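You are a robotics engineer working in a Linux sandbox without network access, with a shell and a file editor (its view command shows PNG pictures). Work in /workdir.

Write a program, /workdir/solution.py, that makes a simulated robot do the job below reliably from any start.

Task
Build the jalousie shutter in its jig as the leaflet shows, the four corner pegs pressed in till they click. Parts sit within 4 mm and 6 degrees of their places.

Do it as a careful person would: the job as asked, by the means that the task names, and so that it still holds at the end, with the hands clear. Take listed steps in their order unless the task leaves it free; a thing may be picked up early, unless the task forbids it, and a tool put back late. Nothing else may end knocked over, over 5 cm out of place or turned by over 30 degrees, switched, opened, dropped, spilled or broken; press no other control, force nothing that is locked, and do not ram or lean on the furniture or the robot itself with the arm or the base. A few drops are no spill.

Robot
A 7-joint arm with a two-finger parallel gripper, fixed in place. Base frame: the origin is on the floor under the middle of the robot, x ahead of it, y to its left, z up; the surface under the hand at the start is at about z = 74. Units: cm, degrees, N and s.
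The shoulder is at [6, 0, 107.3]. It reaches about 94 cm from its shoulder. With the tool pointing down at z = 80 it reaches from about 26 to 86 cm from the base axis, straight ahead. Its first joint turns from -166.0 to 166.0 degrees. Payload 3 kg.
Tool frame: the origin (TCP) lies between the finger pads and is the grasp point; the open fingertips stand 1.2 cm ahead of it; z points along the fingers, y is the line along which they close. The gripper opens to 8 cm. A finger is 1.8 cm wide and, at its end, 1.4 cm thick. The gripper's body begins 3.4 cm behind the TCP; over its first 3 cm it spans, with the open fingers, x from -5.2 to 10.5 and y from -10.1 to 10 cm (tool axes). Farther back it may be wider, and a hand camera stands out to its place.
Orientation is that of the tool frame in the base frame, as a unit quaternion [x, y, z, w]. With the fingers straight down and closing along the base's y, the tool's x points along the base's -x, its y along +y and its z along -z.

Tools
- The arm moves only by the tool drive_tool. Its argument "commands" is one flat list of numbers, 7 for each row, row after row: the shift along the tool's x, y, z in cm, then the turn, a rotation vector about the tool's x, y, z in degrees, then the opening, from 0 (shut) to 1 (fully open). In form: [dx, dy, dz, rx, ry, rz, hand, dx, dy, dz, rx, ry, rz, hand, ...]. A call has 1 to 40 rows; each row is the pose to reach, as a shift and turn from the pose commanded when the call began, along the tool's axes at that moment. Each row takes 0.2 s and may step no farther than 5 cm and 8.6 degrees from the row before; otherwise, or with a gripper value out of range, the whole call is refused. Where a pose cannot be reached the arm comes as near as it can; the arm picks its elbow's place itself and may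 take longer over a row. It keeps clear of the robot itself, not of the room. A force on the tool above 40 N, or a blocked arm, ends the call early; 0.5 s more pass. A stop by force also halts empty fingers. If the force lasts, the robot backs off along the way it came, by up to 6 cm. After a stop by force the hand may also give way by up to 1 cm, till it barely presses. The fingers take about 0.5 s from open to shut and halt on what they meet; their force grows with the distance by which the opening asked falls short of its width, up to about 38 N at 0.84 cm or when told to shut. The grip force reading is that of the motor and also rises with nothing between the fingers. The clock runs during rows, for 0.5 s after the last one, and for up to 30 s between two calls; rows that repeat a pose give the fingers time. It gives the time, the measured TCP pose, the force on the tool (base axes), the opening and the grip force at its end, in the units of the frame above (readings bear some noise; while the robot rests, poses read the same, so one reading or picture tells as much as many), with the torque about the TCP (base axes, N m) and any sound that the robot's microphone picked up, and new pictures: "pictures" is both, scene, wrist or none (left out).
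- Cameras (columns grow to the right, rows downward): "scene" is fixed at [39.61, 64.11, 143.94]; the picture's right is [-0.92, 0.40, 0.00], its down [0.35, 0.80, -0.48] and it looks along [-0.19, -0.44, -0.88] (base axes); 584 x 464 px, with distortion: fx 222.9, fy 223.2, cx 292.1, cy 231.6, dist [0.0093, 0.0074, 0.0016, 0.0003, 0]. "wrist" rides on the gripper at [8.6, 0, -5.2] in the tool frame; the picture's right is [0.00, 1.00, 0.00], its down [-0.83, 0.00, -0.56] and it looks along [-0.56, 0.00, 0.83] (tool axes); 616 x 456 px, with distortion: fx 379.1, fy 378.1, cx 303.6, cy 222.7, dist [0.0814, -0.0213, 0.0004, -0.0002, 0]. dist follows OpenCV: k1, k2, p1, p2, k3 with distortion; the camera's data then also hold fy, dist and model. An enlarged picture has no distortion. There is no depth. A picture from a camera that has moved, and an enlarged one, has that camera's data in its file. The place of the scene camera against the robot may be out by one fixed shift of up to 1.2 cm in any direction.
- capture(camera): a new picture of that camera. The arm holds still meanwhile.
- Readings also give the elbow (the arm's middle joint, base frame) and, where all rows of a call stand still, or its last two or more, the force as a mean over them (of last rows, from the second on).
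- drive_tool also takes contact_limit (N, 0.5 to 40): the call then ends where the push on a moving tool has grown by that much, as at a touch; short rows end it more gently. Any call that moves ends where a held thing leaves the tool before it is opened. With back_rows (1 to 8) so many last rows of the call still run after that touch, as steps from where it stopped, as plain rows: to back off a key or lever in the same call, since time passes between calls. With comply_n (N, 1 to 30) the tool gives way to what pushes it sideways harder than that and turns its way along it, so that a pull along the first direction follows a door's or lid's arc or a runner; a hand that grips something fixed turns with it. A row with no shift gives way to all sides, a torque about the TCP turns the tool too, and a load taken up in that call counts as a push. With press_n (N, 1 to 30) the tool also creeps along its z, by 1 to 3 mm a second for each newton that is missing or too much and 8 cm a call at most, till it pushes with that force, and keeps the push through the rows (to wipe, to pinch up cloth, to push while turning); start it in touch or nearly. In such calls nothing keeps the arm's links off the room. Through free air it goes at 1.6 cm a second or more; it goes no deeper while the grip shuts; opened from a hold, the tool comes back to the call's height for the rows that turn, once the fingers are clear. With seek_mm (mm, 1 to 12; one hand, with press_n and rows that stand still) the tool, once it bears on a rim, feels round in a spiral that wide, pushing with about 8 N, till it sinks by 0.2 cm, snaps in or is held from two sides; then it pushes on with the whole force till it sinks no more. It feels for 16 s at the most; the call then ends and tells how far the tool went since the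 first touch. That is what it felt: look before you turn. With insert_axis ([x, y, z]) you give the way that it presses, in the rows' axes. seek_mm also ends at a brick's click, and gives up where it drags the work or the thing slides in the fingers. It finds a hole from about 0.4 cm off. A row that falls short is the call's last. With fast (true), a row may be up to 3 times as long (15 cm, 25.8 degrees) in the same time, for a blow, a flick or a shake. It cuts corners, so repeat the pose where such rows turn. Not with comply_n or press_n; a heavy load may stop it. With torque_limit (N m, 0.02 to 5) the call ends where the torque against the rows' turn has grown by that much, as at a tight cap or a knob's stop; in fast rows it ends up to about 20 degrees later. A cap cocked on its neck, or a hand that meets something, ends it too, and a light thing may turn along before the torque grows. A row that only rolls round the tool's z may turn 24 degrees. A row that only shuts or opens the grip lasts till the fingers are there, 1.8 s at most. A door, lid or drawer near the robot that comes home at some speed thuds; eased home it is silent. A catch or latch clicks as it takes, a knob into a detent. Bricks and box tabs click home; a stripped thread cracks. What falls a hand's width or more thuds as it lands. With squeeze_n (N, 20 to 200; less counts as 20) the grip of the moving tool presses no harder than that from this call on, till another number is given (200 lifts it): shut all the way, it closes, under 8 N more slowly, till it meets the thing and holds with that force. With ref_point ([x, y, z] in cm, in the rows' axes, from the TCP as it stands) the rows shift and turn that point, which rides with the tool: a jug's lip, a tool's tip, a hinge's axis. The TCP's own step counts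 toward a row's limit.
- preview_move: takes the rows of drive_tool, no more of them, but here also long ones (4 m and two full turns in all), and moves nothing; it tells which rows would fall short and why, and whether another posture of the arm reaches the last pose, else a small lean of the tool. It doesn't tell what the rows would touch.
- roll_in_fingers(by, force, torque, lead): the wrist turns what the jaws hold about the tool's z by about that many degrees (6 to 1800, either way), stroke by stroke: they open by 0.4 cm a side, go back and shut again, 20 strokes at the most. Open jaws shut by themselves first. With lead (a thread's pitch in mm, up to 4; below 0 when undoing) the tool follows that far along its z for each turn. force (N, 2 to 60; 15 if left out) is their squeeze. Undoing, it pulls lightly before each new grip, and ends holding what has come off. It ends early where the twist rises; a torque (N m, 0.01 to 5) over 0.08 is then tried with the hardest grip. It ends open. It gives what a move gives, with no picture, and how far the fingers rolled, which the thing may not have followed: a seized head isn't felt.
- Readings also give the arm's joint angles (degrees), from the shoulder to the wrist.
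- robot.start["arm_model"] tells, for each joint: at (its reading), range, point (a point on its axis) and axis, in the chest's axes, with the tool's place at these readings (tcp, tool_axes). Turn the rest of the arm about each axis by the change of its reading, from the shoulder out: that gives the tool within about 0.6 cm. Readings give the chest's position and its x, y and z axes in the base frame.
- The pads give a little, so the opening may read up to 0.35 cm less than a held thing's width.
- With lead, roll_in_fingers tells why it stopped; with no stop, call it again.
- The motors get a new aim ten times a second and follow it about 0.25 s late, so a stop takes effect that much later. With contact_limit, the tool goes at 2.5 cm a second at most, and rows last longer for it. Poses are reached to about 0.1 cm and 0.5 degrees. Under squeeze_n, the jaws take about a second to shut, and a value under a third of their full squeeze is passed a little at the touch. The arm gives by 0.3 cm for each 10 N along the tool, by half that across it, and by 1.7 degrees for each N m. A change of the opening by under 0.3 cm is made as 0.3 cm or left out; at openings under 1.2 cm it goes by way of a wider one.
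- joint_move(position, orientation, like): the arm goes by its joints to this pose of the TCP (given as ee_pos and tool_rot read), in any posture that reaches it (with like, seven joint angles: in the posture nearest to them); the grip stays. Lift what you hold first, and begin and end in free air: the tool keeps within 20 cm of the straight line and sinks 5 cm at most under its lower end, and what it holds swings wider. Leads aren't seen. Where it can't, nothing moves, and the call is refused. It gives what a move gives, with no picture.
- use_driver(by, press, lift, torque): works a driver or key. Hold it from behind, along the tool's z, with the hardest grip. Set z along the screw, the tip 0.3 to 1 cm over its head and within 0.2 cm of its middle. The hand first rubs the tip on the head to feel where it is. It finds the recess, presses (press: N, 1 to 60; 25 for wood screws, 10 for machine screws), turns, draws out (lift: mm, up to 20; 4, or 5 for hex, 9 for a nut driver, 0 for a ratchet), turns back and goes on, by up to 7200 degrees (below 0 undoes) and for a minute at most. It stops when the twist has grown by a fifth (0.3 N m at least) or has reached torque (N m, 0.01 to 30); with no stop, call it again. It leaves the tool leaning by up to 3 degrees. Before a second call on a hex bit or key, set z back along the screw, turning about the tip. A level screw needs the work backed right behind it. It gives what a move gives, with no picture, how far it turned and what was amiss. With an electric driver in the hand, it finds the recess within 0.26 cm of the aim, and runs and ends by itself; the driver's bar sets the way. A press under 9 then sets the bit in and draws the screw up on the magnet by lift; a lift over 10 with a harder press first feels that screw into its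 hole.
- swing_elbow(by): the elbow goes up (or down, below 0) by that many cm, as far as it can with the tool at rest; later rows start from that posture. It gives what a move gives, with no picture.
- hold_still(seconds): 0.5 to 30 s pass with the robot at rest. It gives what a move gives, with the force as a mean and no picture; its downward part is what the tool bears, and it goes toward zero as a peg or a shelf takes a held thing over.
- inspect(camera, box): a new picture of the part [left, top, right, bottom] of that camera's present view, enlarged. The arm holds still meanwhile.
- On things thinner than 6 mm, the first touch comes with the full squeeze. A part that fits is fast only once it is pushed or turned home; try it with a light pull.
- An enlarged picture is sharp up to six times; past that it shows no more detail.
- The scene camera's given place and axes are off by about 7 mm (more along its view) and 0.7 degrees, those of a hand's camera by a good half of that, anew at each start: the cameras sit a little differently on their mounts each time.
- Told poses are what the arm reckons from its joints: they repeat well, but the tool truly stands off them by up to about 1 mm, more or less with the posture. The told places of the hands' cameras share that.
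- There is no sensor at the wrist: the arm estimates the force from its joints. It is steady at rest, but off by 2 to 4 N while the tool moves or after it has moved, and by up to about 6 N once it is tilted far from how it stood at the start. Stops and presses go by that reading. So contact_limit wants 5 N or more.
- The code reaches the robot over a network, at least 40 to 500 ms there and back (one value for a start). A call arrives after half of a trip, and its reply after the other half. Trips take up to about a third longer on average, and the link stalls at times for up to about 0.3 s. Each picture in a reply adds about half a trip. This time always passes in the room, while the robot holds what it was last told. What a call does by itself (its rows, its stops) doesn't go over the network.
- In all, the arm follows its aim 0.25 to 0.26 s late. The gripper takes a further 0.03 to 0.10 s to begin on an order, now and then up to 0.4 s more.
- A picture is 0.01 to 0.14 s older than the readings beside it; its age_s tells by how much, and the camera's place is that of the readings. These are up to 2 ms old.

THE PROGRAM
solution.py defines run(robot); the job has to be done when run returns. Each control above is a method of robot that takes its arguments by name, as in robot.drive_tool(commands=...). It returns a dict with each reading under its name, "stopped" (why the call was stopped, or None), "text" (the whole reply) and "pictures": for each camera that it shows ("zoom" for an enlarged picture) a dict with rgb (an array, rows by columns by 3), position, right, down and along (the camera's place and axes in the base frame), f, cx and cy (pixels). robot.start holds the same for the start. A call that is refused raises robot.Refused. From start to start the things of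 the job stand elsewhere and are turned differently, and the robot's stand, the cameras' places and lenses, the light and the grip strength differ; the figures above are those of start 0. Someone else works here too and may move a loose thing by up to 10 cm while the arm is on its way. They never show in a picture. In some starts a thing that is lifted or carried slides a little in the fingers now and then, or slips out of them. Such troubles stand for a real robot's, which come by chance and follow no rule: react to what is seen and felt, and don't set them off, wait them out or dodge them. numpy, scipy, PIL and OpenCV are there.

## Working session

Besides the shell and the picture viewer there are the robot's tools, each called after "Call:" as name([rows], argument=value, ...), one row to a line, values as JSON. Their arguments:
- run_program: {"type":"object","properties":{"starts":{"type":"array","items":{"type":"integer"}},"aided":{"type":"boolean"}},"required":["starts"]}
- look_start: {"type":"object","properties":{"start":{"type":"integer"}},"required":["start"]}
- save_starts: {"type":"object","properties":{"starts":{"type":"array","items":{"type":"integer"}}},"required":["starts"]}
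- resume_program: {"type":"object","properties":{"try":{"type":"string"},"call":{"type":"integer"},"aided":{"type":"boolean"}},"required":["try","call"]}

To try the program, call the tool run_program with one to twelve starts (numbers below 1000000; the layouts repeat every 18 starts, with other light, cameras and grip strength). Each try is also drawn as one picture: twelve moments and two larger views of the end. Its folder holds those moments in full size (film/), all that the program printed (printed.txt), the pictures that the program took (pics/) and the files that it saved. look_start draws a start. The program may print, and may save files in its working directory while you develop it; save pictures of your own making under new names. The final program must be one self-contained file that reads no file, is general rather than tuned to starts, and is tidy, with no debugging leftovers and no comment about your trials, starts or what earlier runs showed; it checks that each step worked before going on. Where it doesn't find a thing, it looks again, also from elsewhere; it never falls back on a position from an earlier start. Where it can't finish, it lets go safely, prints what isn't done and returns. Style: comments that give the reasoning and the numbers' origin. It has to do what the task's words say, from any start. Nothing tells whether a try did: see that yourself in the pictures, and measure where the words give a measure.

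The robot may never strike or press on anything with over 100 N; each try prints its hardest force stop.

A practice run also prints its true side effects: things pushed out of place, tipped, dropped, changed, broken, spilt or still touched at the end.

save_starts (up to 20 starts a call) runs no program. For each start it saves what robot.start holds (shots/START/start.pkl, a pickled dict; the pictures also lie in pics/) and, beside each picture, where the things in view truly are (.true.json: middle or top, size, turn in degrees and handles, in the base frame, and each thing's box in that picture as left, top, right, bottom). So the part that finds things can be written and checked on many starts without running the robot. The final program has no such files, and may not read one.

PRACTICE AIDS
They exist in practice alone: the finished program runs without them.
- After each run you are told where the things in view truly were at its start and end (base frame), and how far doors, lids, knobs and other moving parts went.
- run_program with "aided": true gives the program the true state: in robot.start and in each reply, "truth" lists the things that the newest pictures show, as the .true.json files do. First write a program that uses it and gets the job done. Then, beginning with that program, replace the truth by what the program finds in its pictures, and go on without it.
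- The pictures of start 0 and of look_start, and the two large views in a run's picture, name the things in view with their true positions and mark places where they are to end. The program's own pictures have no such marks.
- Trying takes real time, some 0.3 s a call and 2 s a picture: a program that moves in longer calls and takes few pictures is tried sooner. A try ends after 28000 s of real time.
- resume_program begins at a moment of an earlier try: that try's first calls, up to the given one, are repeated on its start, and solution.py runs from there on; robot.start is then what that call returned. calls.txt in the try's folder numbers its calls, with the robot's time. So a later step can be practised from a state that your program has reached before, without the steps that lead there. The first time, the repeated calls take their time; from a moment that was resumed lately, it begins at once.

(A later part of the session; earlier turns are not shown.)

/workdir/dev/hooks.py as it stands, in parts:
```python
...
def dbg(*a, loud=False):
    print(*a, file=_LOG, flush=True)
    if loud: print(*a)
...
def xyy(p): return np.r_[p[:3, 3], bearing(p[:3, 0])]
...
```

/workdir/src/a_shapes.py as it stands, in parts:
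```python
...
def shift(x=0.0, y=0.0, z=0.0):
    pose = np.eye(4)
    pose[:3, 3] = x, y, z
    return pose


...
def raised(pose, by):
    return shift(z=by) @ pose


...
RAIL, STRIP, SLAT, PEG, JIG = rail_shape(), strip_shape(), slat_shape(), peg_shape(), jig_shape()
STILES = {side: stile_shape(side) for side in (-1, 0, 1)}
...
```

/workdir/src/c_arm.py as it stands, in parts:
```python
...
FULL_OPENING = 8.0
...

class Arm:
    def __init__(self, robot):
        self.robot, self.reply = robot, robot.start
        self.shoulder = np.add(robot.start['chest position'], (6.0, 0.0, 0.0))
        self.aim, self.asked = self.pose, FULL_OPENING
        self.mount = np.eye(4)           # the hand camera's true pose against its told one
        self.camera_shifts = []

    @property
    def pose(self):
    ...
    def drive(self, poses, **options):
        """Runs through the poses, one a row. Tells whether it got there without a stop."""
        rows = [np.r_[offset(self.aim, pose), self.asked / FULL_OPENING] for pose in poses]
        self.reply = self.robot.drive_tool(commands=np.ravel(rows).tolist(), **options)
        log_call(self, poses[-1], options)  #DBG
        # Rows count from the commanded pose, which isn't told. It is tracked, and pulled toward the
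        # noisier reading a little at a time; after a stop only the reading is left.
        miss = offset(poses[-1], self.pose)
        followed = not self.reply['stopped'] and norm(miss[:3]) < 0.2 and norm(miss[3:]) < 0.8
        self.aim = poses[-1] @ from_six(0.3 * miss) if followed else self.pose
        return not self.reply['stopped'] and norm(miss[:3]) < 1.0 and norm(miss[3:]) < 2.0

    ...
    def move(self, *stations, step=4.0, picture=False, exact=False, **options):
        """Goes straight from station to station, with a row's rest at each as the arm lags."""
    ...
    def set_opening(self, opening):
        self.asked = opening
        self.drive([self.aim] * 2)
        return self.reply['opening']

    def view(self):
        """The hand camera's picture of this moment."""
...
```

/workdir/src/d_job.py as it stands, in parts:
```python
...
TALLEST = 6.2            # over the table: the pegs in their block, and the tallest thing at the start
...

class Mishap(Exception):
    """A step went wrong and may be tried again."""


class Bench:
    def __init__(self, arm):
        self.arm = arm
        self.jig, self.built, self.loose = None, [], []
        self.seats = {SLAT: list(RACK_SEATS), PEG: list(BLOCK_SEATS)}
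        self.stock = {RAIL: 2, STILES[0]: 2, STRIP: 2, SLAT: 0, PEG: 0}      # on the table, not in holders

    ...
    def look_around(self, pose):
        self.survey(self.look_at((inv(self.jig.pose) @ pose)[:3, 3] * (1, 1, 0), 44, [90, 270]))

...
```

```bash
cd /workdir; cat src/e_build.py; cat dev/hooks.py dev/build.py dev/g.py dev/lib.py
```

```text
# ---------------------------------------------------------------------------------------------
# Building
# ---------------------------------------------------------------------------------------------

class Grip:
    """How a kind of part is taken.

    offsets: from its middle toward the camera, the best first. They bring an end into the picture.
    bite: how far the fingertips reach down from its top. play: between each pad and the part.
    """

    def __init__(self, offsets, bite, play, turns=(0, 180)):
        self.offsets, self.bite, self.play, self.turns = offsets, bite, play, turns

    def pose(self, shape, yaw, along, lean):
        tips = FINGERTIP * np.cos(np.radians(lean)) + 0.9 * np.sin(np.radians(abs(lean)))
        return turn(z=yaw) @ shift(-along, 0, shape.size[2] / 2 - self.bite + tips) @ facing_down(0, lean)


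GRIPS = {'rail': Grip((2.5, 3.5, 4.5), 2.0, 0.5),
         'stile': Grip((0, 1, -1, 2, -2, 3, -3), 2.0, 0.5),
         'cover strip': Grip((9.0, 10.0, 11.0), 0.85, 0.5),
         'slat': Grip((2.0, 3.0, 4.0, 5.0), 1.25, 0.2),
         'peg': Grip((0,), 1.25, 0.4, (0, 90, 180, 270))}


class Builder:
    def __init__(self, robot):
        self.arm = Arm(robot)
        self.bench = Bench(self.arm)

    # -- Taking and carrying ---------------------------------------------------------------

    def plan(self, part, seats, others):
        """The best grasp, as the tool's pose in the part's frame, and the seat that goes with it."""
        arm, grip = self.arm, GRIPS[part.shape.name]
        plans = []
        for yaw, (rank, along), lean in itertools.product(grip.turns, enumerate(grip.offsets), range(0, 25, 4)):
            grasp = grip.pose(part.shape, yaw, along, lean)
            take = part.pose @ grasp
            if arm.reaches(take):
                room = min(clearance(take, part.shape.size[1] + 2 * grip.play, others), 0.3)
                for seat in seats:
                    put = self.bench.jig.pose @ seat @ grasp
                    twist = abs(arm.twist(take) + 30) + abs(arm.twist(put) + 30)
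                    if arm.reaches(put):
                        plans.append((rank + lean / 4 - 40 * room + twist / 60, grasp, seat))
                        plans[-1] += (np.array([yaw, along, lean, room, arm.twist(take), arm.twist(put)]),)  #DBG
        if not plans:
            raise Mishap(f'the {part.shape.name} is out of reach')
        dbg('plan', part.shape.name, min(plans, key=lambda plan: plan[0])[3])  #DBG
        return min(plans, key=lambda plan: plan[0])[1:3]

    def take(self, source, part, seats, others):
        """Grasps the part, which is the source or stands in it. Gives it in the tool's frame."""
        arm, bench = self.arm, self.bench
        grasp, seat = self.plan(part, seats, others)
        arm.asked = part.shape.size[1] + 2 * GRIPS[part.shape.name].play
        above = at_height(part.pose @ grasp, max((part.pose @ grasp)[2, 3] + 2.5, bench.table + TALLEST + 1.8))
        arm.travel(above, bench.clear, exact=True, picture=True)
        view, place = arm.view(), inv(source.pose) @ part.pose
        there = bench.track(source, view, bench.besides(source))
        if there and part is not source:
            part.pose = source.pose @ place
            there = bench.track(part, view, others)
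        show('close', view, [source])  #DBG
        if not there:
            raise Mishap(f'the {source.shape.name} is no longer where it was')
        arm.aim = arm.aim @ from_six(0.6 * offset(arm.aim, view.tool))
        goal = part.pose @ grasp
        arm.move(at_height(goal, above[2, 3] - 0.6), exact=True)
        if arm.feel(goal, 6.0) > 0.25:
            arm.move(above, step=1.5)
            raise Mishap(f'the fingers touched something at the {part.shape.name}')
        opening = arm.asked
        if abs(arm.set_opening(0.0) - part.shape.size[1]) > 0.3:
            arm.set_opening(opening)
            arm.move(above, step=1.5)
            raise Mishap(f'the fingers missed the {part.shape.name}')
        arm.move(raised(goal, bench.table + TALLEST + 1 + part.shape.size[2] / 2 - part.pose[2, 3]), step=1.5)
        return Thing(part.shape, inv(grasp)), seat

    def fetch(self, kind, seats_for):
        """Takes a part of this kind, from the table or from its holder."""
        bench = self.bench
        for _ in range(5):
            if kind in bench.seats:
                source = bench.find('rack' if kind is SLAT else 'block')
                seats = sorted(bench.seats[kind], key=lambda seat: norm((source.pose @ seat)[:3, 3] - self.arm.shoulder))
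                ends = [seat for seat in seats if seat is bench.seats[kind][0] or seat is bench.seats[kind][-1]]
                left = [seat for seat in bench.seats[kind] if seat is not ends[-1]]
                part = Thing(kind, source.pose @ ends[-1])
                others = bench.besides(source) + [Thing(kind, source.pose @ seat) for seat in left]
            else:
                source = part = bench.find(kind.name)
                others = bench.besides(source)
            try:
                held, seat = self.take(source, part, seats_for(part.shape), others)
            except Mishap as mishap:
                dbg('mishap', mishap, loud=True)  #DBG
                bench.look_around(source.pose)
                continue
            if part is source:
                bench.stock[kind] -= 1
                bench.loose.remove(source)
            else:
                bench.seats[kind] = left
                if left:
                    source.shape = holder_shape(kind, left)
                else:
                    bench.loose.remove(source)
            return held, seat
        raise Mishap(f'no {kind.name} could be taken')

    def sight(self, held, hover):
        """Carries the part to hover and measures it and the work in one picture.

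        Gives the view, and the transform from true poses to those that the arm has to be told.
        """
        arm, bench, shape = self.arm, self.bench, held.shape
        goal = hover @ inv(held.pose)
        height = max(arm.aim[2, 3], goal[2, 3])
        # A long part is turned in front of the jig's middle, so that it swings clear of the leaflet.
        forward = max(0.0, (inv(bench.jig.pose) @ hover)[1, 3] + 6)
        vias = [at_height(shift(*(-forward * bench.jig.pose[:3, 1])) @ goal, height)] * int(shape.size[0] > 30 and forward > 1)
        arm.travel(goal, height, *vias, step=3.0, picture=True, exact=True)
        view = arm.view()
        arm.aim = arm.aim @ from_six(0.6 * offset(arm.aim, view.tool))
        expected = view.tool @ held.pose
        slide = shift(*view.tool[:3, 3]) @ np.diag([1, 1, 1, 1.0])
        pose = best_nearby(view, shape, expected, (span(1.0, 0.1), [0], span(0.6, 0.15), [0], span(4, 1), [0]), 0.05)
        pose = refine([view], shape, pose, [0.3, 0.1, 0.3, 0.3, 2, 0.3], slacks=(0.15, 0.1, 0.05, 0.02, 0, 0))
        score = quality(view, shape, pose)
        dbg('in hand', offset(expected, pose), round(score, 2))  #DBG
        held.pose = inv(view.tool) @ pose
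        before = view.pose  #DBG
        told = register(view, bench.fixed, [Thing(shape, pose)])
        dbg('register', offset(before, view.pose))  #DBG
        show('hover', view, bench.fixed + [Thing(shape, view.tool @ held.pose)])  #DBG
        if score < 0.4:
            raise Mishap(f'the {shape.name} is not in the hand')
        return view, told

    def heading(self):
        """Where the camera looks now, in the jig's frame."""
        return tilt_and_heading(inv(self.bench.jig.pose) @ self.arm.aim)[1]

    # -- Rails, stiles and cover strips ----------------------------------------------------

    def lay(self, kind, seats_for, entry, ledge):
        """Lays a long part between the posts.

        Its ends pass the posts' tops at entry over its seat. From ledge down it is hemmed in on
        the inner side as well.
        """
        arm, bench = self.arm, self.bench
        held, seat = self.fetch(kind, seats_for)
        shape, jig = held.shape, bench.jig.pose
        inward = -seat[:3, 3] * (1, 1, 0) / norm(seat[:2, 3])
        far, inner = -np.sign(held.pose[0, 0]), np.sign(inward @ seat[:3, 1])
        back = -far * seat[:3, 0] * (shape.size[0] / 2 - abs(inv(held.pose)[0, 3]) - 5)
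        hover = jig @ shift(*(6 * inward + back)) @ at_height(seat, TALLEST + shape.size[2] / 2)
        _, told = self.sight(held, hover)
        pivot = shift(far * shape.size[0] / 2, 0, POST + 0.2 - entry - seat[2, 3])

        def tool_at(lengthwise, outward, height, pitch):
            pose = seat @ shift(far * lengthwise, -inner * outward, height) @ pivot @ turn(y=far * pitch) @ inv(pivot)
            return told @ jig @ pose @ inv(held.pose)

        wall, inside, low, past = 0.13, entry - 0.27, ledge + 0.12, max(ledge - 0.25, 0.1)
        stages = np.array([(-0.4, -0.4, entry + 0.5, 4.5), (-0.4, -0.4, inside, 4.5), (wall, -0.4, inside, 4.5),
                           (wall, -0.4, inside, 0), (0, -0.4, low, 0), (0, wall, low, 0), (0, wall, past, 0),
                           (0, 0.02, 0.1, 0), (0, 0.02, -0.05, 0)])
        arm.travel(tool_at(*stages[0]), arm.aim[2, 3], exact=True)
        rows = []
        for start, end in zip(stages, stages[1:]):
            count = int(norm((end - start) / (0.5, 0.5, 0.5, 1.2))) + 1
            rows += [tool_at(*(start + (end - start) * min(1, k / count))) for k in range(1, count + 2)]
        arm.drive(rows + rows[-1:], contact_limit=20, pictures='wrist')
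        view = arm.view()
        pose = refine([view], shape, view.tool @ held.pose, [0.3, 0.1, 0.3, 0.3, 2, 0.3], bench.fixed)
        dbg('down', offset(told @ jig @ seat, pose), arm.reply['torque'], loud=True)  #DBG
        show('down', view, [Thing(shape, pose)])  #DBG
        arm.set_opening(shape.size[1] + 1.0)
        arm.move(raised(arm.aim, 3), step=1.5)
        view = bench.look_at(seat[:3, 3], 13 + 0.7 * shape.size[0], [self.heading()])
        register(view, bench.fixed, [Thing(shape, jig @ seat)])
        pose = refine([view], shape, jig @ seat, [0.3, 0.3, 0.3, 1, 1, 1], bench.fixed)
        miss, score = offset(jig @ seat, pose), quality(view, shape, pose, bench.fixed)
        dbg('check', shape.name, miss, round(score, 2), loud=True)  #DBG
        show('check', view, bench.fixed + [Thing(shape, pose)])  #DBG
        if score < SURE:
            raise Mishap(f'the {shape.name} is not in its place')
        bench.built.append(Thing(shape, refine([view], shape, jig @ seat, [0.1, 0.1, 0.01, 0.01, 0.01, 0.3], bench.fixed)))

    # -- Slats -----------------------------------------------------------------------------

    def slot(self, k):
        """The k-th pair of slots in the jig's frame: z up the slot, the origin in a seated slat's middle."""
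        ends = sorted((apply(inv(self.bench.jig.pose) @ thing.pose, (SLOTS[k], 0, 0))
                       for thing in self.bench.built if thing.shape.name == 'stile'), key=lambda end: end[1])
        x, y, _ = np.mean(ends, axis=0)
        return shift(x, y, SLOT_LEVEL) @ turn(z=bearing(ends[1] - ends[0]) - 90) @ turn(y=SLOT_LEAN)

    def slide_slat(self, k):
        arm, bench = self.arm, self.bench
        jig = bench.jig.pose
        held, seat = self.fetch(SLAT, lambda shape: [self.slot(k) @ shift(z=3) @ turn(z=yaw) for yaw in (90, -90)])
        facing_way = turn(z=bearing((inv(self.slot(k)) @ seat)[:3, 0]))

        def slat_at(out, tilt, aside=0.0):
            return jig @ self.slot(k) @ shift(aside, 0, out - 1.9) @ turn(y=tilt - SLOT_LEAN) @ shift(z=1.9) @ facing_way

        table = Thing(Shape('table', None, [box((-99, 99), (-99, 99), (-9, -PLATE))], None, []), jig)
        for out, tilt in ((0.8, 40), (1.4, 40), (2.0, 40), (2.8, 38), (3.1, 36), (3.3, 34), (3.4, 32), (3.45, 29), (3.5, 26)):
            if clearance(slat_at(out, tilt) @ inv(held.pose), 2.0, bench.besides() + [table]) > 0.25:
                break
        dbg('slat', k, out, tilt, loud=True)  #DBG
        view, told = self.sight(held, slat_at(7.5, tilt))
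        tool_at = lambda *place: told @ slat_at(*place) @ inv(held.pose)
        arm.move(tool_at(4.9, tilt, 0.08), exact=True)
        arm.move(tool_at(3.9, tilt, 0.06), tool_at(out, tilt), step=0.5, contact_limit=8)
        dbg('short', offset(arm.pose, tool_at(out, tilt)), arm.reply['force'], loud=True)  #DBG
        show('in', arm.view(), bench.fixed + [Thing(SLAT, inv(told) @ arm.pose @ held.pose)])  #DBG
        arm.set_opening(2.0)
        arm.move(arm.aim @ shift(z=-3), step=1.5)
        for _ in range(3):
            view = bench.look_at(self.slot(k)[:3, 3], 25, [90])
            register(view, bench.fixed)
            home = slat_at(0, SLOT_LEAN)
            pose = best_nearby(view, SLAT, home, ([0], span(0.3, 0.1), np.arange(0, 3.7, 0.1), [0], [0], [0]), 0.04, bench.fixed)
            pose = refine([view], SLAT, pose, [0.2, 0.1, 0.3, 3, 2, 0.5], bench.fixed, (0.1, 0.05, 0, 0))
            miss = offset(home, pose)
            dbg('slat check', miss, round(quality(view, SLAT, pose, bench.fixed), 2), loud=True)  #DBG
            show('slat', view, bench.fixed + [Thing(SLAT, pose)])  #DBG
            if miss[2] < 0.15:
                break
            arm.asked = 0.0
            tip = lambda out: jig @ self.slot(k) @ shift(z=1.9 + out) @ turn(y=20 - SLOT_LEAN) @ facing_down(90) @ shift(z=-FINGERTIP)
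            arm.travel(tip(miss[2] + 1.0), bench.clear + 2)
            dbg('push', arm.feel(tip(0.1), 10), loud=True)  #DBG
            arm.move(arm.aim @ shift(z=-3), step=1.5)
        bench.built.append(Thing(SLAT, home))

    # -- Pegs ------------------------------------------------------------------------------

    def press_peg(self, end, side):
        arm, bench = self.arm, self.bench
        jig = bench.jig.pose
        home = shift(end * HOLE_X, side * HOLE_Y, FRAME + 1.0 - 1.5)
        held, seat = self.fetch(PEG, lambda shape: [home @ turn(z=yaw) for yaw in range(0, 360, 90)])
        view, told = self.sight(held, raised(jig @ seat, 4.4 + 1.5))
        strip = min((t for t in bench.built if t.shape is STRIP), key=lambda t: norm(t.pose[:3, 3] - (jig @ seat)[:3, 3]))
        hole = min(apply(strip.pose, [(-HOLE_X, 0, 0), (HOLE_X, 0, 0)]), key=lambda p: norm(p - (jig @ seat)[:3, 3]))
        pose = jig @ seat
        pose[:2, 3] = hole[:2]
        goal = told @ pose @ inv(held.pose)
        arm.move(raised(goal, 4.4 + 0.4), exact=True)
        for out in (3.6, 2.6, 1.6, 0.8, 0.4, 0.0, -0.3, -0.6):
            short = arm.feel(raised(goal, out), 25)
            dbg('peg', out, round(short, 2), arm.reply['force'], loud=True)  #DBG
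        arm.set_opening(3.0)
        arm.move(raised(arm.aim, 3), step=1.5)
        view = bench.look_at(seat[:3, 3], 18, [self.heading()], [10, 0])
        register(view, bench.fixed)
        fit = refine([view], PEG, pose, [0.05, 0.05, 0.5, 0.1, 0.1, 0.1], bench.fixed)
        dbg('peg check', offset(pose, fit), quality(view, PEG, fit, bench.fixed), loud=True)  #DBG
        show('peg', view, bench.fixed + [Thing(PEG, fit)])  #DBG
        bench.built.append(Thing(PEG, pose))

    # -- The leaflet's steps ---------------------------------------------------------------

    def steps(self):
        either_way = lambda seat: lambda shape: [seat, seat @ turn(z=180)]
        for end in (-1, 1):
            yield 'rail', self.lay, RAIL, either_way(shift(end * (HOLE_X + 0.02), 0, 1.9) @ turn(z=90)), POST, 0.3
        for _ in range(2):
            yield 'stile', self.lay, STILES[0], lambda shape: [shift(0, -HOLE_Y if shape is STILES[1] else HOLE_Y, 1.9)], POST - 1.9, 1.9
        for k in range(9):
            yield 'slat', self.slide_slat, k
        for side in (1, -1):
            yield 'cover strip', self.lay, STRIP, either_way(shift(0, side * HOLE_Y, FRAME + 0.5)), POST - FRAME, 0.0
        for side, end in itertools.product((1, -1), (-1, 1)):
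            yield 'peg', self.press_peg, end, side


def run(robot):
    builder = Builder(robot)
    run_dev(builder)  #DBG

# ---- dev hooks ----
import pickle, time, base64
np.set_printoptions(precision=2, suppress=True, linewidth=200)
_LOG = open('log.txt', 'w')
_N = [0, 0]
def dbg(*a, loud=False):
    print(*a, file=_LOG, flush=True)
    if loud: print(*a)
def log_call(arm, goal, options):
    r = arm.reply; _N[0] += 1
    snd = [l for l in r['text'].split('\n') if not l.startswith(('mean force','time_s','ee_pos','tool_rot','force','torque','opening','grip_force','joint','elbow','chest','picture'))]
    dbg(f"  t={r['time_s']:.1f}", np.array(r['ee_pos']), 'miss', offset(arm.pose, goal), 'F', r['force'], 'op', r['opening'], r['grip_force'],
        'j', np.round(r['joint angles']).astype(int), {k: v for k, v in options.items()}, r['stopped'] or '', snd or '')
def overlay(view, items, s=1.5, others=()):
    im = cv2.resize(view.rgb, None, fx=s, fy=s, interpolation=cv2.INTER_CUBIC)
    for k, (shape, pose) in enumerate(items):
        e = view.visible(shape, pose, list(others) + [Thing(*it) for j, it in enumerate(items) if j != k])
        if not len(e): continue
        _, _, m, f, sc = view.match(e, pose, 0.03); good = f & (abs(m) < 0.9 + 0.03 * sc)
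        for u, g in zip(view.project(apply(pose, e[:, :3]))[0], good):
            u = (u + 0.5) * s - 0.5; cv2.circle(im, (int(round(u[0])), int(round(u[1]))), 1, (0, 255, 0) if g else (255, 0, 255), -1)
    return im
def show(tag, view, things):
    _N[1] += 1; name = f'o{_N[1]:03d}_{tag}'.replace(' ', '_')
    cv2.imwrite(name + '.jpg', overlay(view, [(t.shape, t.pose) for t in things])[:, :, ::-1], [cv2.IMWRITE_JPEG_QUALITY, 85])
    pickle.dump(dict(rgb=cv2.imencode('.png', view.rgb)[1], told=view.told, pose=view.pose, focal=view.focal, centre=view.centre, dist=view.dist, tool=view.tool, opening=view.opening,
                     things=[(t.shape.name, t.pose) for t in things]), open(name + '.pkl', 'wb'))
    dbg('  [', name, ']')
def xyy(p): return np.r_[p[:3, 3], bearing(p[:3, 0])]
RESUME=None; STOP=99
_NAMES={'RAIL':RAIL,'STRIP':STRIP,'SLAT':SLAT,'PEG':PEG,'JIG':JIG,'S1':STILES[1],'S-1':STILES[-1],'S0':STILES[0]}
def dump_state(b,k):
    n=b.bench; names={id(v):k for k,v in _NAMES.items()}
    f=lambda ts:[(names.get(id(t.shape),t.shape.name),t.pose) for t in ts]
    pickle.dump(dict(k=k,t=b.arm.reply['time_s'],jig=n.jig.pose,built=f(n.built),loose=f(n.loose),mount=b.arm.mount,shifts=b.arm.camera_shifts,seats=[n.seats[SLAT],n.seats[PEG]],
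        stock={names[id(s)]:c for s,c in n.stock.items()},aim=b.arm.aim,asked=b.arm.asked,shoulder=b.arm.shoulder),open(f'state{k:02d}.pkl','wb'))
def load_state(b,d):
    n=b.bench; n.jig=Thing(JIG,d['jig']); n.seats={SLAT:d['seats'][0],PEG:d['seats'][1]}; n.stock={_NAMES[k]:c for k,c in d['stock'].items()}
    f=lambda ts:[Thing(_NAMES[k] if k in _NAMES else holder_shape(SLAT if k=='rack' else PEG,n.seats[SLAT if k=='rack' else PEG]),p) for k,p in ts]
    n.built,n.loose=f(d['built']),f(d['loose']); a=b.arm; a.mount,a.camera_shifts,a.aim,a.asked,a.shoulder=d['mount'],d['shifts'],d['aim'],d['asked'],d['shoulder']
    return d['k']
def run_dev(b):
    k0=0
    if RESUME: k0=load_state(b,pickle.loads(base64.b64decode(RESUME)))
    else: b.bench.find_jig()
    for k,(name,f,*a) in enumerate(b.steps()):
        if k<k0: continue
        dump_state(b,k); dbg('=== step',k,name,b.arm.reply['time_s'])
        if k>=STOP: break
        f(*a)
import sys, glob, re
final='final' in sys.argv
s=''.join(open(f).read() for f in sorted(glob.glob('/workdir/src/*.py')))
if final:
    s=''.join(l for l in s.splitlines(True) if not l.rstrip().endswith('#DBG'))
else:
    s+=open('/workdir/dev/hooks.py').read()
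    for a in sys.argv[1:]:
        if a.startswith('R:'):
            import base64,pickle
            run,k=a[2:].split(':'); d=glob.glob(f'/workdir/runs/{run}_*')[0]; raw=open(f'{d}/state{int(k):02d}.pkl','rb').read(); t=pickle.loads(raw)['t']
            print('resume',d.split('/')[-1],[l for l in open(d+'/calls.txt') if abs(float(l.split()[1])-t)<0.11])
            s+=f'\nRESUME={base64.b64encode(raw)!r}\n'; continue
        s+='\n'+(open(a).read() if a.endswith('.py') else a)+'\n'
open('/workdir/solution.py','w').write(s.rstrip()+'\n')
compile(s,'solution.py','exec'); print(len(s.splitlines()),'lines')
import sys,glob; sys.path.insert(0,'/workdir/dev')
from vis import *
# usage: g.py RUN cols width ids...
d=glob.glob(f'/workdir/runs/{sys.argv[1]}_*')[0]; n=int(sys.argv[2]); w=int(sys.argv[3]); ims=[]
for a in sys.argv[4:]:
    fs=sorted(glob.glob(f'{d}/o{int(a):03d}_*.jpg')) if a.isdigit() else sorted(glob.glob(f'{d}/{a}'))
    for f in fs:
        im=cv2.resize(cv2.imread(f)[:,:,::-1],(w,w*456//616),interpolation=cv2.INTER_AREA)
        cv2.putText(im,f.split('/')[-1],(4,14),0,0.45,(255,255,0),1); ims.append(im)
save('/workdir/v/a.png',grid(ims,n))
import sys, glob, json, pickle, time
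sys.path.insert(0,'/workdir/dev')
from vis import load, save, grid
exec(''.join(open(f).read() for f in sorted(glob.glob('/workdir/src/*.py'))),globals())
np.set_printoptions(precision=2,suppress=True,linewidth=160)
def overlay(view,items,s=1.5,others=()):
    im=cv2.resize(view.rgb,None,fx=s,fy=s,interpolation=cv2.INTER_CUBIC)
    for shape,pose in items:
        e=view.visible(shape,pose,others)
        if not len(e): continue
        _,_,m,f,sc=view.match(e,pose,0.03); good=f&(abs(m)<0.9+0.03*sc)
        for u,g in zip(view.project(apply(pose,e[:,:3]))[0],good):
            u=(u+0.5)*s-0.5; cv2.circle(im,(int(round(u[0])),int(round(u[1]))),1,(0,255,0) if g else (255,0,255),-1)
    return im
def xyy(p): return np.r_[p[:3,3],bearing(p[:3,0])]
def loadv(f):
    d=pickle.load(open(f,'rb')); t=d['told']
    pic=dict(rgb=cv2.imdecode(d['rgb'],1),position=t[:3,3],right=t[:3,0],down=t[:3,1],along=t[:3,2],f=d['focal'][0],fy=d['focal'][1],cx=d['centre'][0],cy=d['centre'][1],dist=d['dist'])
    v=View(pic,inv(t)@d['pose']); v.tool,v.opening=d['tool'],d['opening']; v.things=d['things']; v.name=f
    return v
def dbg(*a,**k): print(*a)
def show(*a): pass
```

```bash
cd /workdir; ls runs/011_start0 | head -80; tail -40 runs/011_start0/log.txt
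```

```text
calls.txt
film
film.png
log.txt
o001_survey.jpg
o001_survey.pkl
o002_survey.jpg
o002_survey.pkl
o003_survey.jpg
o003_survey.pkl
o004_survey.jpg
o004_survey.pkl
o005_close.jpg
o005_close.pkl
o006_hover.jpg
o006_hover.pkl
o007_down.jpg
o007_down.pkl
o008_check.jpg
o008_check.pkl
o009_close.jpg
o009_close.pkl
o010_hover.jpg
o010_hover.pkl
pics
printed.txt
solution.py
state00.pkl
state01.pkl
track stile [ 0.08 -0.03 -0.02  0.09 -0.01  0.1 ] 0.98
search block []
  [ o003_survey ]
search block [(0.96, [-6.2, -21.0, -1.0, -179.9]), (0.68, [-10.2, -21.0, -1.0, -180.0])]
  [ o004_survey ]
=== step 0 rail 27.3
plan rail [   0.      2.5     0.      0.3  -110.86   25.65]
  t=40.7 [50.14 23.18 81.88] miss [ 0.01  0.02 -0.06 -0.15 -0.07  0.1 ] F [0.4, 1.6, -0.9] op 4.41 0.1 j [  26   19    2  138   -2   23 -110] {'pictures': 'wrist'}  
track rail [0.11 0.06 0.09 0.01 0.   0.11] 0.99
  [ o005_close ]
  t=42.8 [50.   23.23 81.36] miss [ 0.04  0.02  0.02 -0.03  0.26 -0.01] F [0.5, 1.3, -0.3] op 4.41 0.0 j [  26   20    2  137   -1   23 -110] {}  
  t=46.1 [50.04 23.22 76.94] miss [ 0.    0.04  0.02 -0.03  0.26 -0.01] F [-1.5, 0.0, 1.0] op 4.41 0.1 j [  25   27    2  136   -2   18 -109] {'contact_limit': 6.0}  
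  t=47.5 [50.03 23.22 76.94] miss [ 0.01  0.02  0.01 -0.02  0.18 -0.01] F [-1.4, -0.2, 0.7] op 3.39 38.3 j [  25   27    2  136   -2   18 -110] {}  
  t=49.9 [50.   23.16 84.15] miss [-0.01 -0.04  0.01 -0.03  0.26 -0.01] F [-0.5, 1.5, -0.4] op 3.39 38.0 j [  24   16    3  138   -2   27 -110] {}  
  t=55.3 [30.88 58.35 84.1 ] miss [ 0.01  0.02 -0.03 -0.05 -0.02 -0.  ] F [-0.4, 1.2, -2.8] op 3.39 38.0 j [ 73  33  -6 108   5  39  18] {'pictures': 'wrist'}  
in hand [ 0.07  0.03 -0.03 -0.07  0.4   0.07] 1.0
register [-0.01  0.03  0.05 -0.04 -0.   -0.04]
  [ o006_hover ]
  t=57.9 [28.4  63.88 83.67] miss [-0.05 -0.06  0.02  0.15  0.14  0.1 ] F [-0.2, 0.5, -1.1] op 3.39 38.2 j [74 41 -4 93  6 49 21] {}  
  t=64.8 [28.34 64.28 77.88] miss [ 0.04  0.04 -0.04 -0.16 -0.02  0.09] F [0.2, 0.4, -1.3] op 3.39 38.4 j [76 46 -6 95  6 39 22] {'contact_limit': 20, 'pictures': 'wrist'}  
down [ 0.   -0.02 -0.05 -0.26 -0.25  0.09] [-0.08, -0.07, -0.03]
  [ o007_down ]
  t=66.5 [28.34 64.28 77.89] miss [ 0.03  0.03 -0.01 -0.11 -0.01  0.07] F [0.2, 0.4, -0.2] op 4.38 0.1 j [76 46 -6 95  6 39 22] {}  
  t=68.1 [28.33 64.28 80.91] miss [ 0.01  0.01  0.01 -0.08 -0.01  0.05] F [-0.5, 0.7, 0.4] op 4.38 0.0 j [76 43 -6 96  5 41 22] {}  
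  t=70.4 [29.79 65.79 95.13] miss [-0.04  0.   -0.05  0.01  0.06 -0.03] F [0.2, 1.3, -0.4] op 7.98 0.0 j [69 48 -2 61  9 89 21] {'pictures': 'wrist'}  
check rail [-0.04 -0.05 -0.05 -0.1  -0.01  0.08] 0.98
  [ o008_check ]
=== step 1 rail 70.4
plan rail [   0.      2.5     0.      0.3  -100.86   -1.07]
  t=76.5 [60.75 24.02 81.93] miss [-0.    0.   -0.01  0.15  0.05  0.02] F [0.9, 1.0, 0.3] op 4.38 0.1 j [  26   30   -2  116    2   33 -102] {'pictures': 'wrist'}  
track rail [ 0.08  0.08  0.02 -0.   -0.05  0.12] 0.98
  [ o009_close ]
  t=78.6 [60.62 24.05 81.35] miss [ 0.02 -0.01  0.01 -0.14  0.16  0.05] F [-0.5, 0.1, 0.7] op 4.38 0.1 j [  25   31   -2  117    2   32 -102] {}  
  t=82.0 [60.64 24.06 76.97] miss [ 0.02  0.01  0.02 -0.19  0.31  0.05] F [0.0, 0.6, -0.8] op 4.38 0.0 j [  26   37   -2  115    4   28 -103] {'contact_limit': 6.0}  
  t=83.4 [60.61 24.09 76.96] miss [ 0.05 -0.    0.01 -0.03  0.16  0.04] F [-0.7, -0.3, 0.3] op 3.39 38.1 j [  26   37   -2  115    4   28 -103] {}  
  t=85.2 [60.59 24.06 83.02] miss [ 0.05 -0.03 -1.12  0.11 -0.1   0.05] F [0.2, 1.8, 0.1] op 0.0 28.1 j [  26   29   -2  117    2   34 -102] {} stopped in row 6: the held thing left the tool; the commanded pose is now the measured one ['stopped in row 6: the held thing left the tool; the commanded pose is now the measured one']
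  t=90.2 [44.1  45.26 84.15] miss [ 0.04 -0.02  0.02  0.06  0.02 -0.15] F [-0.1, 0.6, 1.8] op 0.0 28.3 j [ 62  28 -12 118  10  35  -2] {'pictures': 'wrist'}  
in hand [ 0.14 -0.   -0.42  0.   -3.9   0.02] 0.03
register [-0.01  0.04 -0.01 -0.01  0.07  0.02]
  [ o010_hover ]
```

View /workdir/runs/011_start0/film.png

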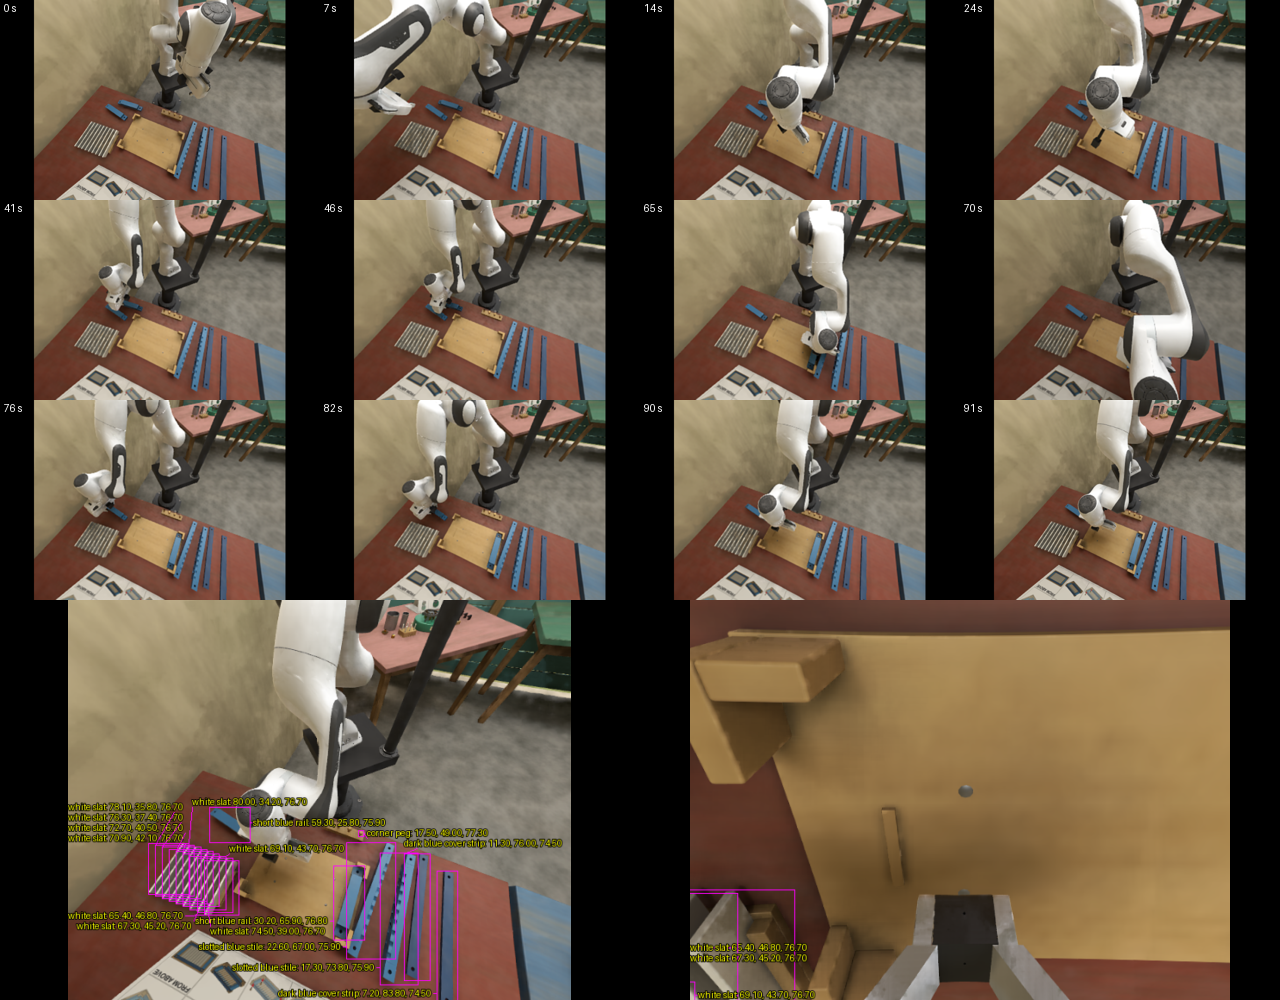

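```bash
cd /workdir; python3 dev/g.py 011 3 600 1 2 3 4 6 8; cat runs/011_start0/printed.txt; cat shots/0/pics/*scene.true.json | head -c 3500
```

```text
down [ 0.   -0.02 -0.05 -0.26 -0.25  0.09] [-0.08, -0.07, -0.03]
check rail [-0.04 -0.05 -0.05 -0.1  -0.01  0.08] 0.98
Traceback (most recent call last):
  File "solution.py", line 1137, in run
    run_dev(builder)  #DBG
    ~~~~~~~^^^^^^^^^
  File "solution.py", line 1188, in run_dev
    f(*a)
    ~^^^^
  File "solution.py", line 1011, in lay
    _, told = self.sight(held, hover)
              ~~~~~~~~~~^^^^^^^^^^^^^
  File "solution.py", line 989, in sight
    raise Mishap(f'the {shape.name} is not in the hand')
<run_path>.Mishap: the rail is not in the hand
{"time_s": 0.0, "things": [{"name": "short blue rail", "centre": [48.1, 24.7, 75.9], "size": [3.4, 20.0, 3.8], "yaw": 48.0, "tilt": 0, "foot_top_z": [74.0, 77.8], "box": [194, 231, 253, 259]}, {"name": "slotted blue stile", "centre": [22.6, 67.0, 75.9], "size": [34.0, 2.8, 3.8], "yaw": 39.0, "tilt": 0, "foot_top_z": [74.0, 77.8], "box": [323, 281, 380, 416]}, {"name": "dark blue cover strip", "centre": [11.3, 76.0, 74.5], "size": [34.0, 2.8, 1.0], "yaw": 46.0, "tilt": 0, "foot_top_z": [74.0, 75.0], "box": [390, 294, 420, 441]}, {"name": "short blue rail", "centre": [59.2, 26.0, 75.9], "size": [3.4, 20.0, 3.8], "yaw": 34.0, "tilt": 0, "foot_top_z": [74.0, 77.8], "box": [165, 240, 218, 281]}, {"name": "slotted blue stile", "centre": [17.3, 73.8, 75.9], "size": [34.0, 2.8, 3.8], "yaw": 44.0, "tilt": 0, "foot_top_z": [74.0, 77.8], "box": [362, 293, 406, 446]}, {"name": "dark blue cover strip", "centre": [7.2, 83.8, 74.5], "size": [34.0, 2.8, 1.0], "yaw": 47.0, "tilt": 0, "foot_top_z": [74.0, 75.0], "box": [428, 314, 452, 470]}, {"name": "white slat", "centre": [65.4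, 46.8, 76.7], "size": [0.6, 15.8, 3.8], "yaw": -41.0, "tilt": 0, "foot_top_z": [74.8, 78.6], "box": [158, 302, 198, 365]}, {"name": "white slat", "centre": [67.3, 45.2, 76.7], "size": [0.6, 15.8, 3.8], "yaw": -41.0, "tilt": 0, "foot_top_z": [74.8, 78.6], "box": [150, 299, 191, 362]}, {"name": "white slat", "centre": [69.1, 43.7, 76.7], "size": [0.6, 15.8, 3.8], "yaw": -41.0, "tilt": 0, "foot_top_z": [74.8, 78.6], "box": [141, 297, 183, 359]}, {"name": "white slat", "centre": [70.9, 42.1, 76.7], "size": [0.6, 15.8, 3.8], "yaw": -41.0, "tilt": 0, "foot_top_z": [74.8, 78.6], "box": [133, 294, 175, 355]}, {"name": "white slat", "centre": [72.7, 40.5, 76.7], "size": [0.6, 15.8, 3.8], "yaw": -41.0, "tilt": 0, "foot_top_z": [74.8, 78.6], "box": [125, 291, 168, 352]}, {"name": "white slat", "centre": [74.5, 39.0, 76.7], "size": [0.6, 15.8, 3.8], "yaw": -41.0, "tilt": 0, "foot_top_z": [74.8, 78.6], "box": [117, 289, 161, 349]}, {"name": "white slat", "centre": [76.3, 37.4, 76.7], "size": [0.6, 15.8, 3.8], "yaw": -41.0, "tilt": 0, "foot_top_z": [74.8, 78.6], "box": [109, 286, 154, 346]}, {"name": "white slat", "centre": [78.1, 35.8, 76.7], "size": [0.6, 15.8, 3.8], "yaw": -41.0, "tilt": 0, "foot_top_z": [74.8, 78.6], "box": [101, 284, 146, 343]}, {"name": "white slat", "centre": [80.0, 34.2, 76.7], "size": [0.6, 15.8, 3.8], "yaw": -41.0, "tilt": 0, "foot_top_z": [74.8, 78.6], "box": [93, 282, 140, 341]}, {"name": "corner peg", "centre": [17.5, 49.0, 77.3], "size": [1.6, 1.6, 5.8], "yaw": -45.0, "tilt": 0, "foot_top_z": [74.4, 80.2], "box": [337, 267, 343, 274]}]}
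```

View /workdir/v/a.png

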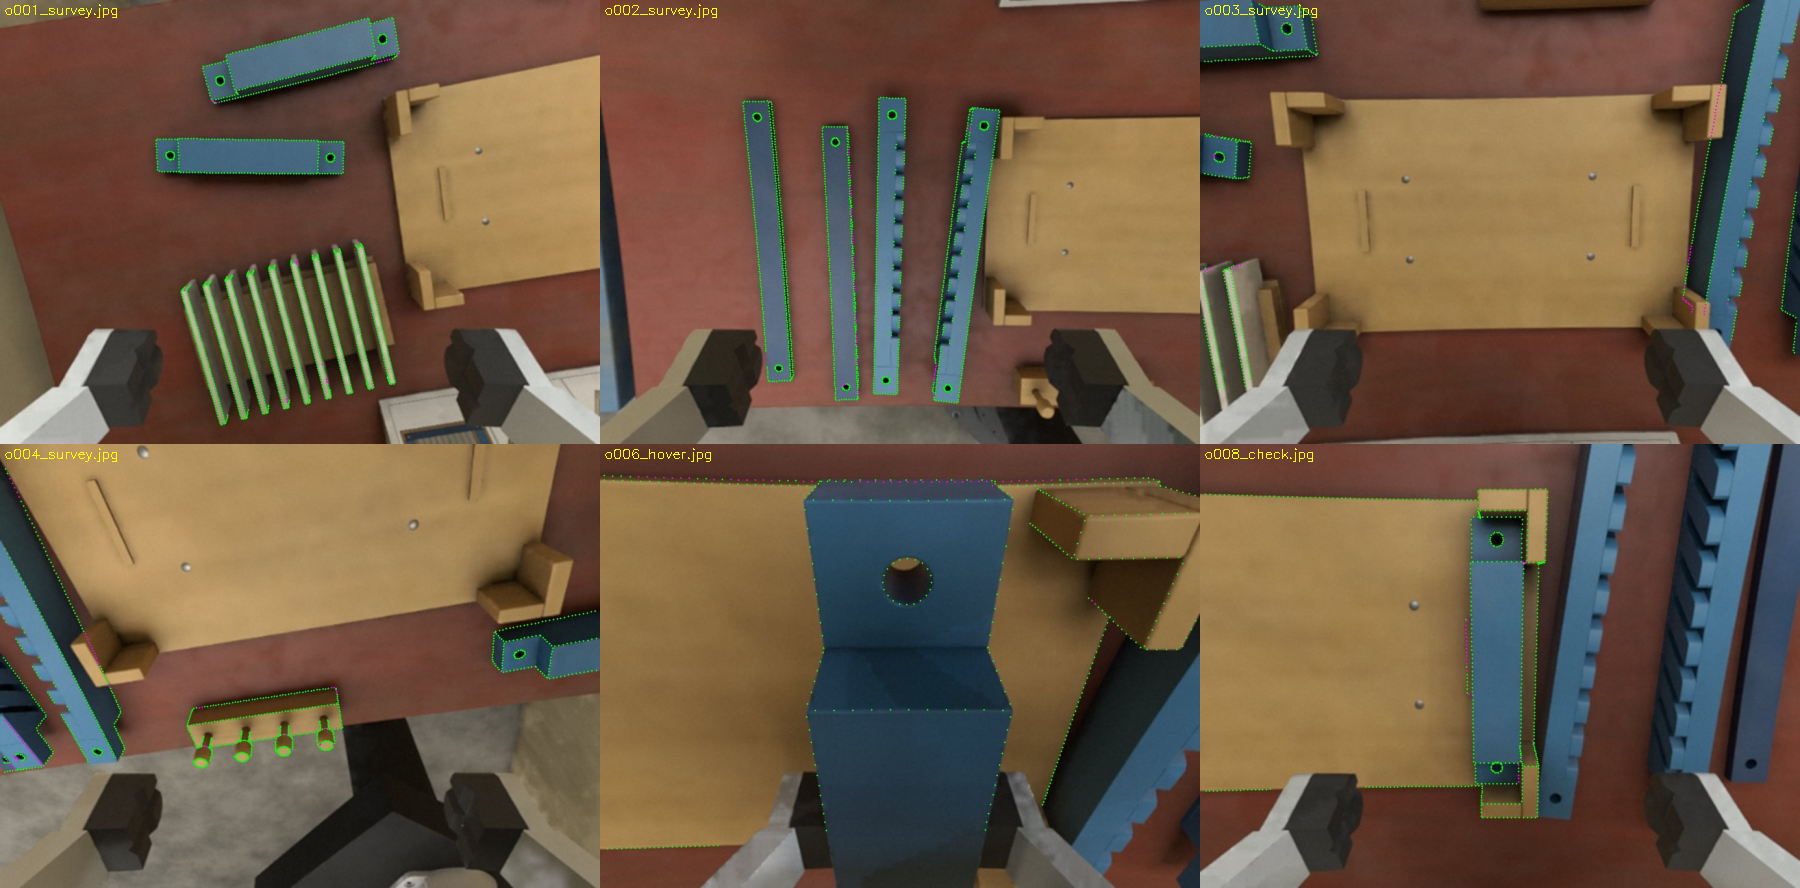

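```bash
cd /workdir; python3 - <<'EOF'
import re
p='src/c_arm.py'; s=open(p).read()
s=s.replace('''class Arm:
    def __init__(self, robot):''','''class Mishap(Exception):
    """A step went wrong and may be tried again."""


class Dropped(Mishap):
    """The held part has left the fingers."""


class Arm:
    def __init__(self, robot):''')
s=s.replace('''        self.aim, self.asked = self.pose, FULL_OPENING
''','''        self.aim, self.asked, self.holding = self.pose, FULL_OPENING, False
''')
s=s.replace('''        return not self.reply['stopped'] and norm(miss[:3]) < 1.0''','''        if self.holding and (self.reply['opening'] < 0.15 or 'left the tool' in (self.reply['stopped'] or '')):
            self.holding = False
            raise Dropped('a part slipped out of the fingers')
        return not self.reply['stopped'] and norm(miss[:3]) < 1.0''')
s=s.replace('''        self.asked = opening
        self.drive''','''        self.asked, self.holding = opening, False
        self.drive''')
open(p,'w').write(s)
p='src/d_job.py'; s=open(p).read()
s=s.replace('''class Mishap(Exception):
    """A step went wrong and may be tried again."""


''','')
open(p,'w').write(s)
p='src/e_build.py'; s=open(p).read()
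s=s.replace('''        arm.move(raised(goal, bench.table + TALLEST + 1 +''','''        arm.holding = True
        arm.move(raised(goal, bench.table + TALLEST + 1 +''')
s=s.replace("        slide = shift(*view.tool[:3, 3]) @ np.diag([1, 1, 1, 1.0])\n","")
open(p,'w').write(s)
p='dev/hooks.py'; s=open(p).read()
s=s.replace('''        f(*a)
''','''        for _ in range(3):
            try:
                f(*a); break
            except Dropped as e:
                dbg('DROPPED',name,xyy(inv(b.bench.jig.pose)@b.arm.pose),loud=True)
                kind={'rail':RAIL,'stile':STILES[0],'cover strip':STRIP,'slat':SLAT,'peg':PEG}[name]
                b.bench.stock[kind]+=1; b.bench.look_around(b.arm.pose)
                if kind in (SLAT,PEG): return
''')
open(p,'w').write(s)
EOF
python3 dev/build.py STOP=7
```

```text
1204 lines
```

Call:
run_program(starts=[0])

```text
start 0: the program crashed; ended at 184 s after 52 calls; force stops 0; side effects: none; picture: runs/012_start0/film.png
truly, at the start (base frame, cm): short blue rail middle [48.1, 24.7, 75.9], turned 48.0 degrees; slotted blue stile middle [22.6, 67.0, 75.9], turned 39.0 degrees; dark blue cover strip middle [11.3, 76.0, 74.5], turned 46.0 degrees; short blue rail middle [59.2, 26.0, 75.9], turned 34.0 degrees; slotted blue stile middle [17.3, 73.8, 75.9], turned 44.0 degrees; dark blue cover strip middle [7.2, 83.8, 74.5], turned 47.0 degrees; white slat middle [65.4, 46.8, 76.7], turned -41.0 degrees; white slat middle [67.3, 45.2, 76.7], turned -41.0 degrees; white slat middle [69.1, 43.7, 76.7], turned -41.0 degrees; white slat middle [70.9, 42.1, 76.7], turned -41.0 degrees; white slat middle [72.7, 40.5, 76.7], turned -41.0 degrees; white slat middle [74.5, 39.0, 76.7], turned -41.0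 degrees; white slat middle [76.3, 37.4, 76.7], turned -41.0 degrees; white slat middle [78.1, 35.8, 76.7], turned -41.0 degrees; white slat middle [80.0, 34.2, 76.7], turned -41.0 degrees; corner peg middle [17.5, 49.0, 77.3], turned -45.0 degrees
truly, at the end (base frame, cm): short blue rail middle [30.1, 66.0, 76.8], turned -45.0 degrees; slotted blue stile middle [34.9, 49.1, 76.8], turned -45.0 degrees; dark blue cover strip middle [11.3, 76.0, 74.5], turned 46.0 degrees; short blue rail middle [51.9, 44.4, 76.8], turned -45.0 degrees; slotted blue stile middle [47.0, 61.4, 77.9], turned -45.0 degrees; dark blue cover strip middle [7.2, 83.8, 74.5], turned 47.0 degrees; white slat middle [65.4, 46.8, 76.7], turned -41.0 degrees; white slat middle [67.3, 45.2, 76.7], turned -41.0 degrees; white slat middle [69.1, 43.7, 76.7], turned -41.0 degrees; white slat middle [70.9, 42.1, 76.7], turned -41.0 degrees; white slat middle [72.7, 40.5, 76.7], turned -41.0 degrees; white slat middle [74.5, 39.0, 76.7], turned -41.0 degrees; white slat middle [76.3, 37.4, 76.7], turned -41.0 degrees; white slat middle [78.1, 35.8, 76.7], turned -41.0 degrees; white slat middle [80.0, 34.2, 76.7], turned -41.0 degrees; corner peg middle [17.5, 49.0, 77.3], turned -45.0 degrees
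down [ 0.02 -0.02 -0.03  0.02 -0.27 -0.02] [0.06, -0.26, 0.11]
check rail [-0.01 -0.03 -0.04 -0.18  0.07 -0.05] 0.98
down [ 0.03 -0.05  0.02  0.01 -0.24  0.  ] [-0.1, -0.1, -0.04]
check rail [ 0.04 -0.03 -0.07  0.    0.06 -0.08] 0.95
down [-0.04 -0.02  0.05 -0.01 -0.44  0.12] [0.34, 0.24, 0.09]
check stile [-0.03 -0.01 -0.05  0.01 -0.03  0.23] 0.99
down [ 0.19  0.1   0.94  0.06  2.55 -0.17] [-0.06, 0.03, 0.0]
check stile [-0.04  0.08  0.26 -0.03  0.08 -0.07] 0.58
Traceback (most recent call last):
  File "solution.py", line 1144, in run
    run_dev(builder)  #DBG
    ~~~~~~~^^^^^^^^^
  File "solution.py", line 1197, in run_dev
    f(*a); break
    ~^^^^
  File "solution.py", line 1048, in lay
    raise Mishap(f'the {shape.name} is not in its place')
<run_path>.Mishap: the stile is not in its place
```

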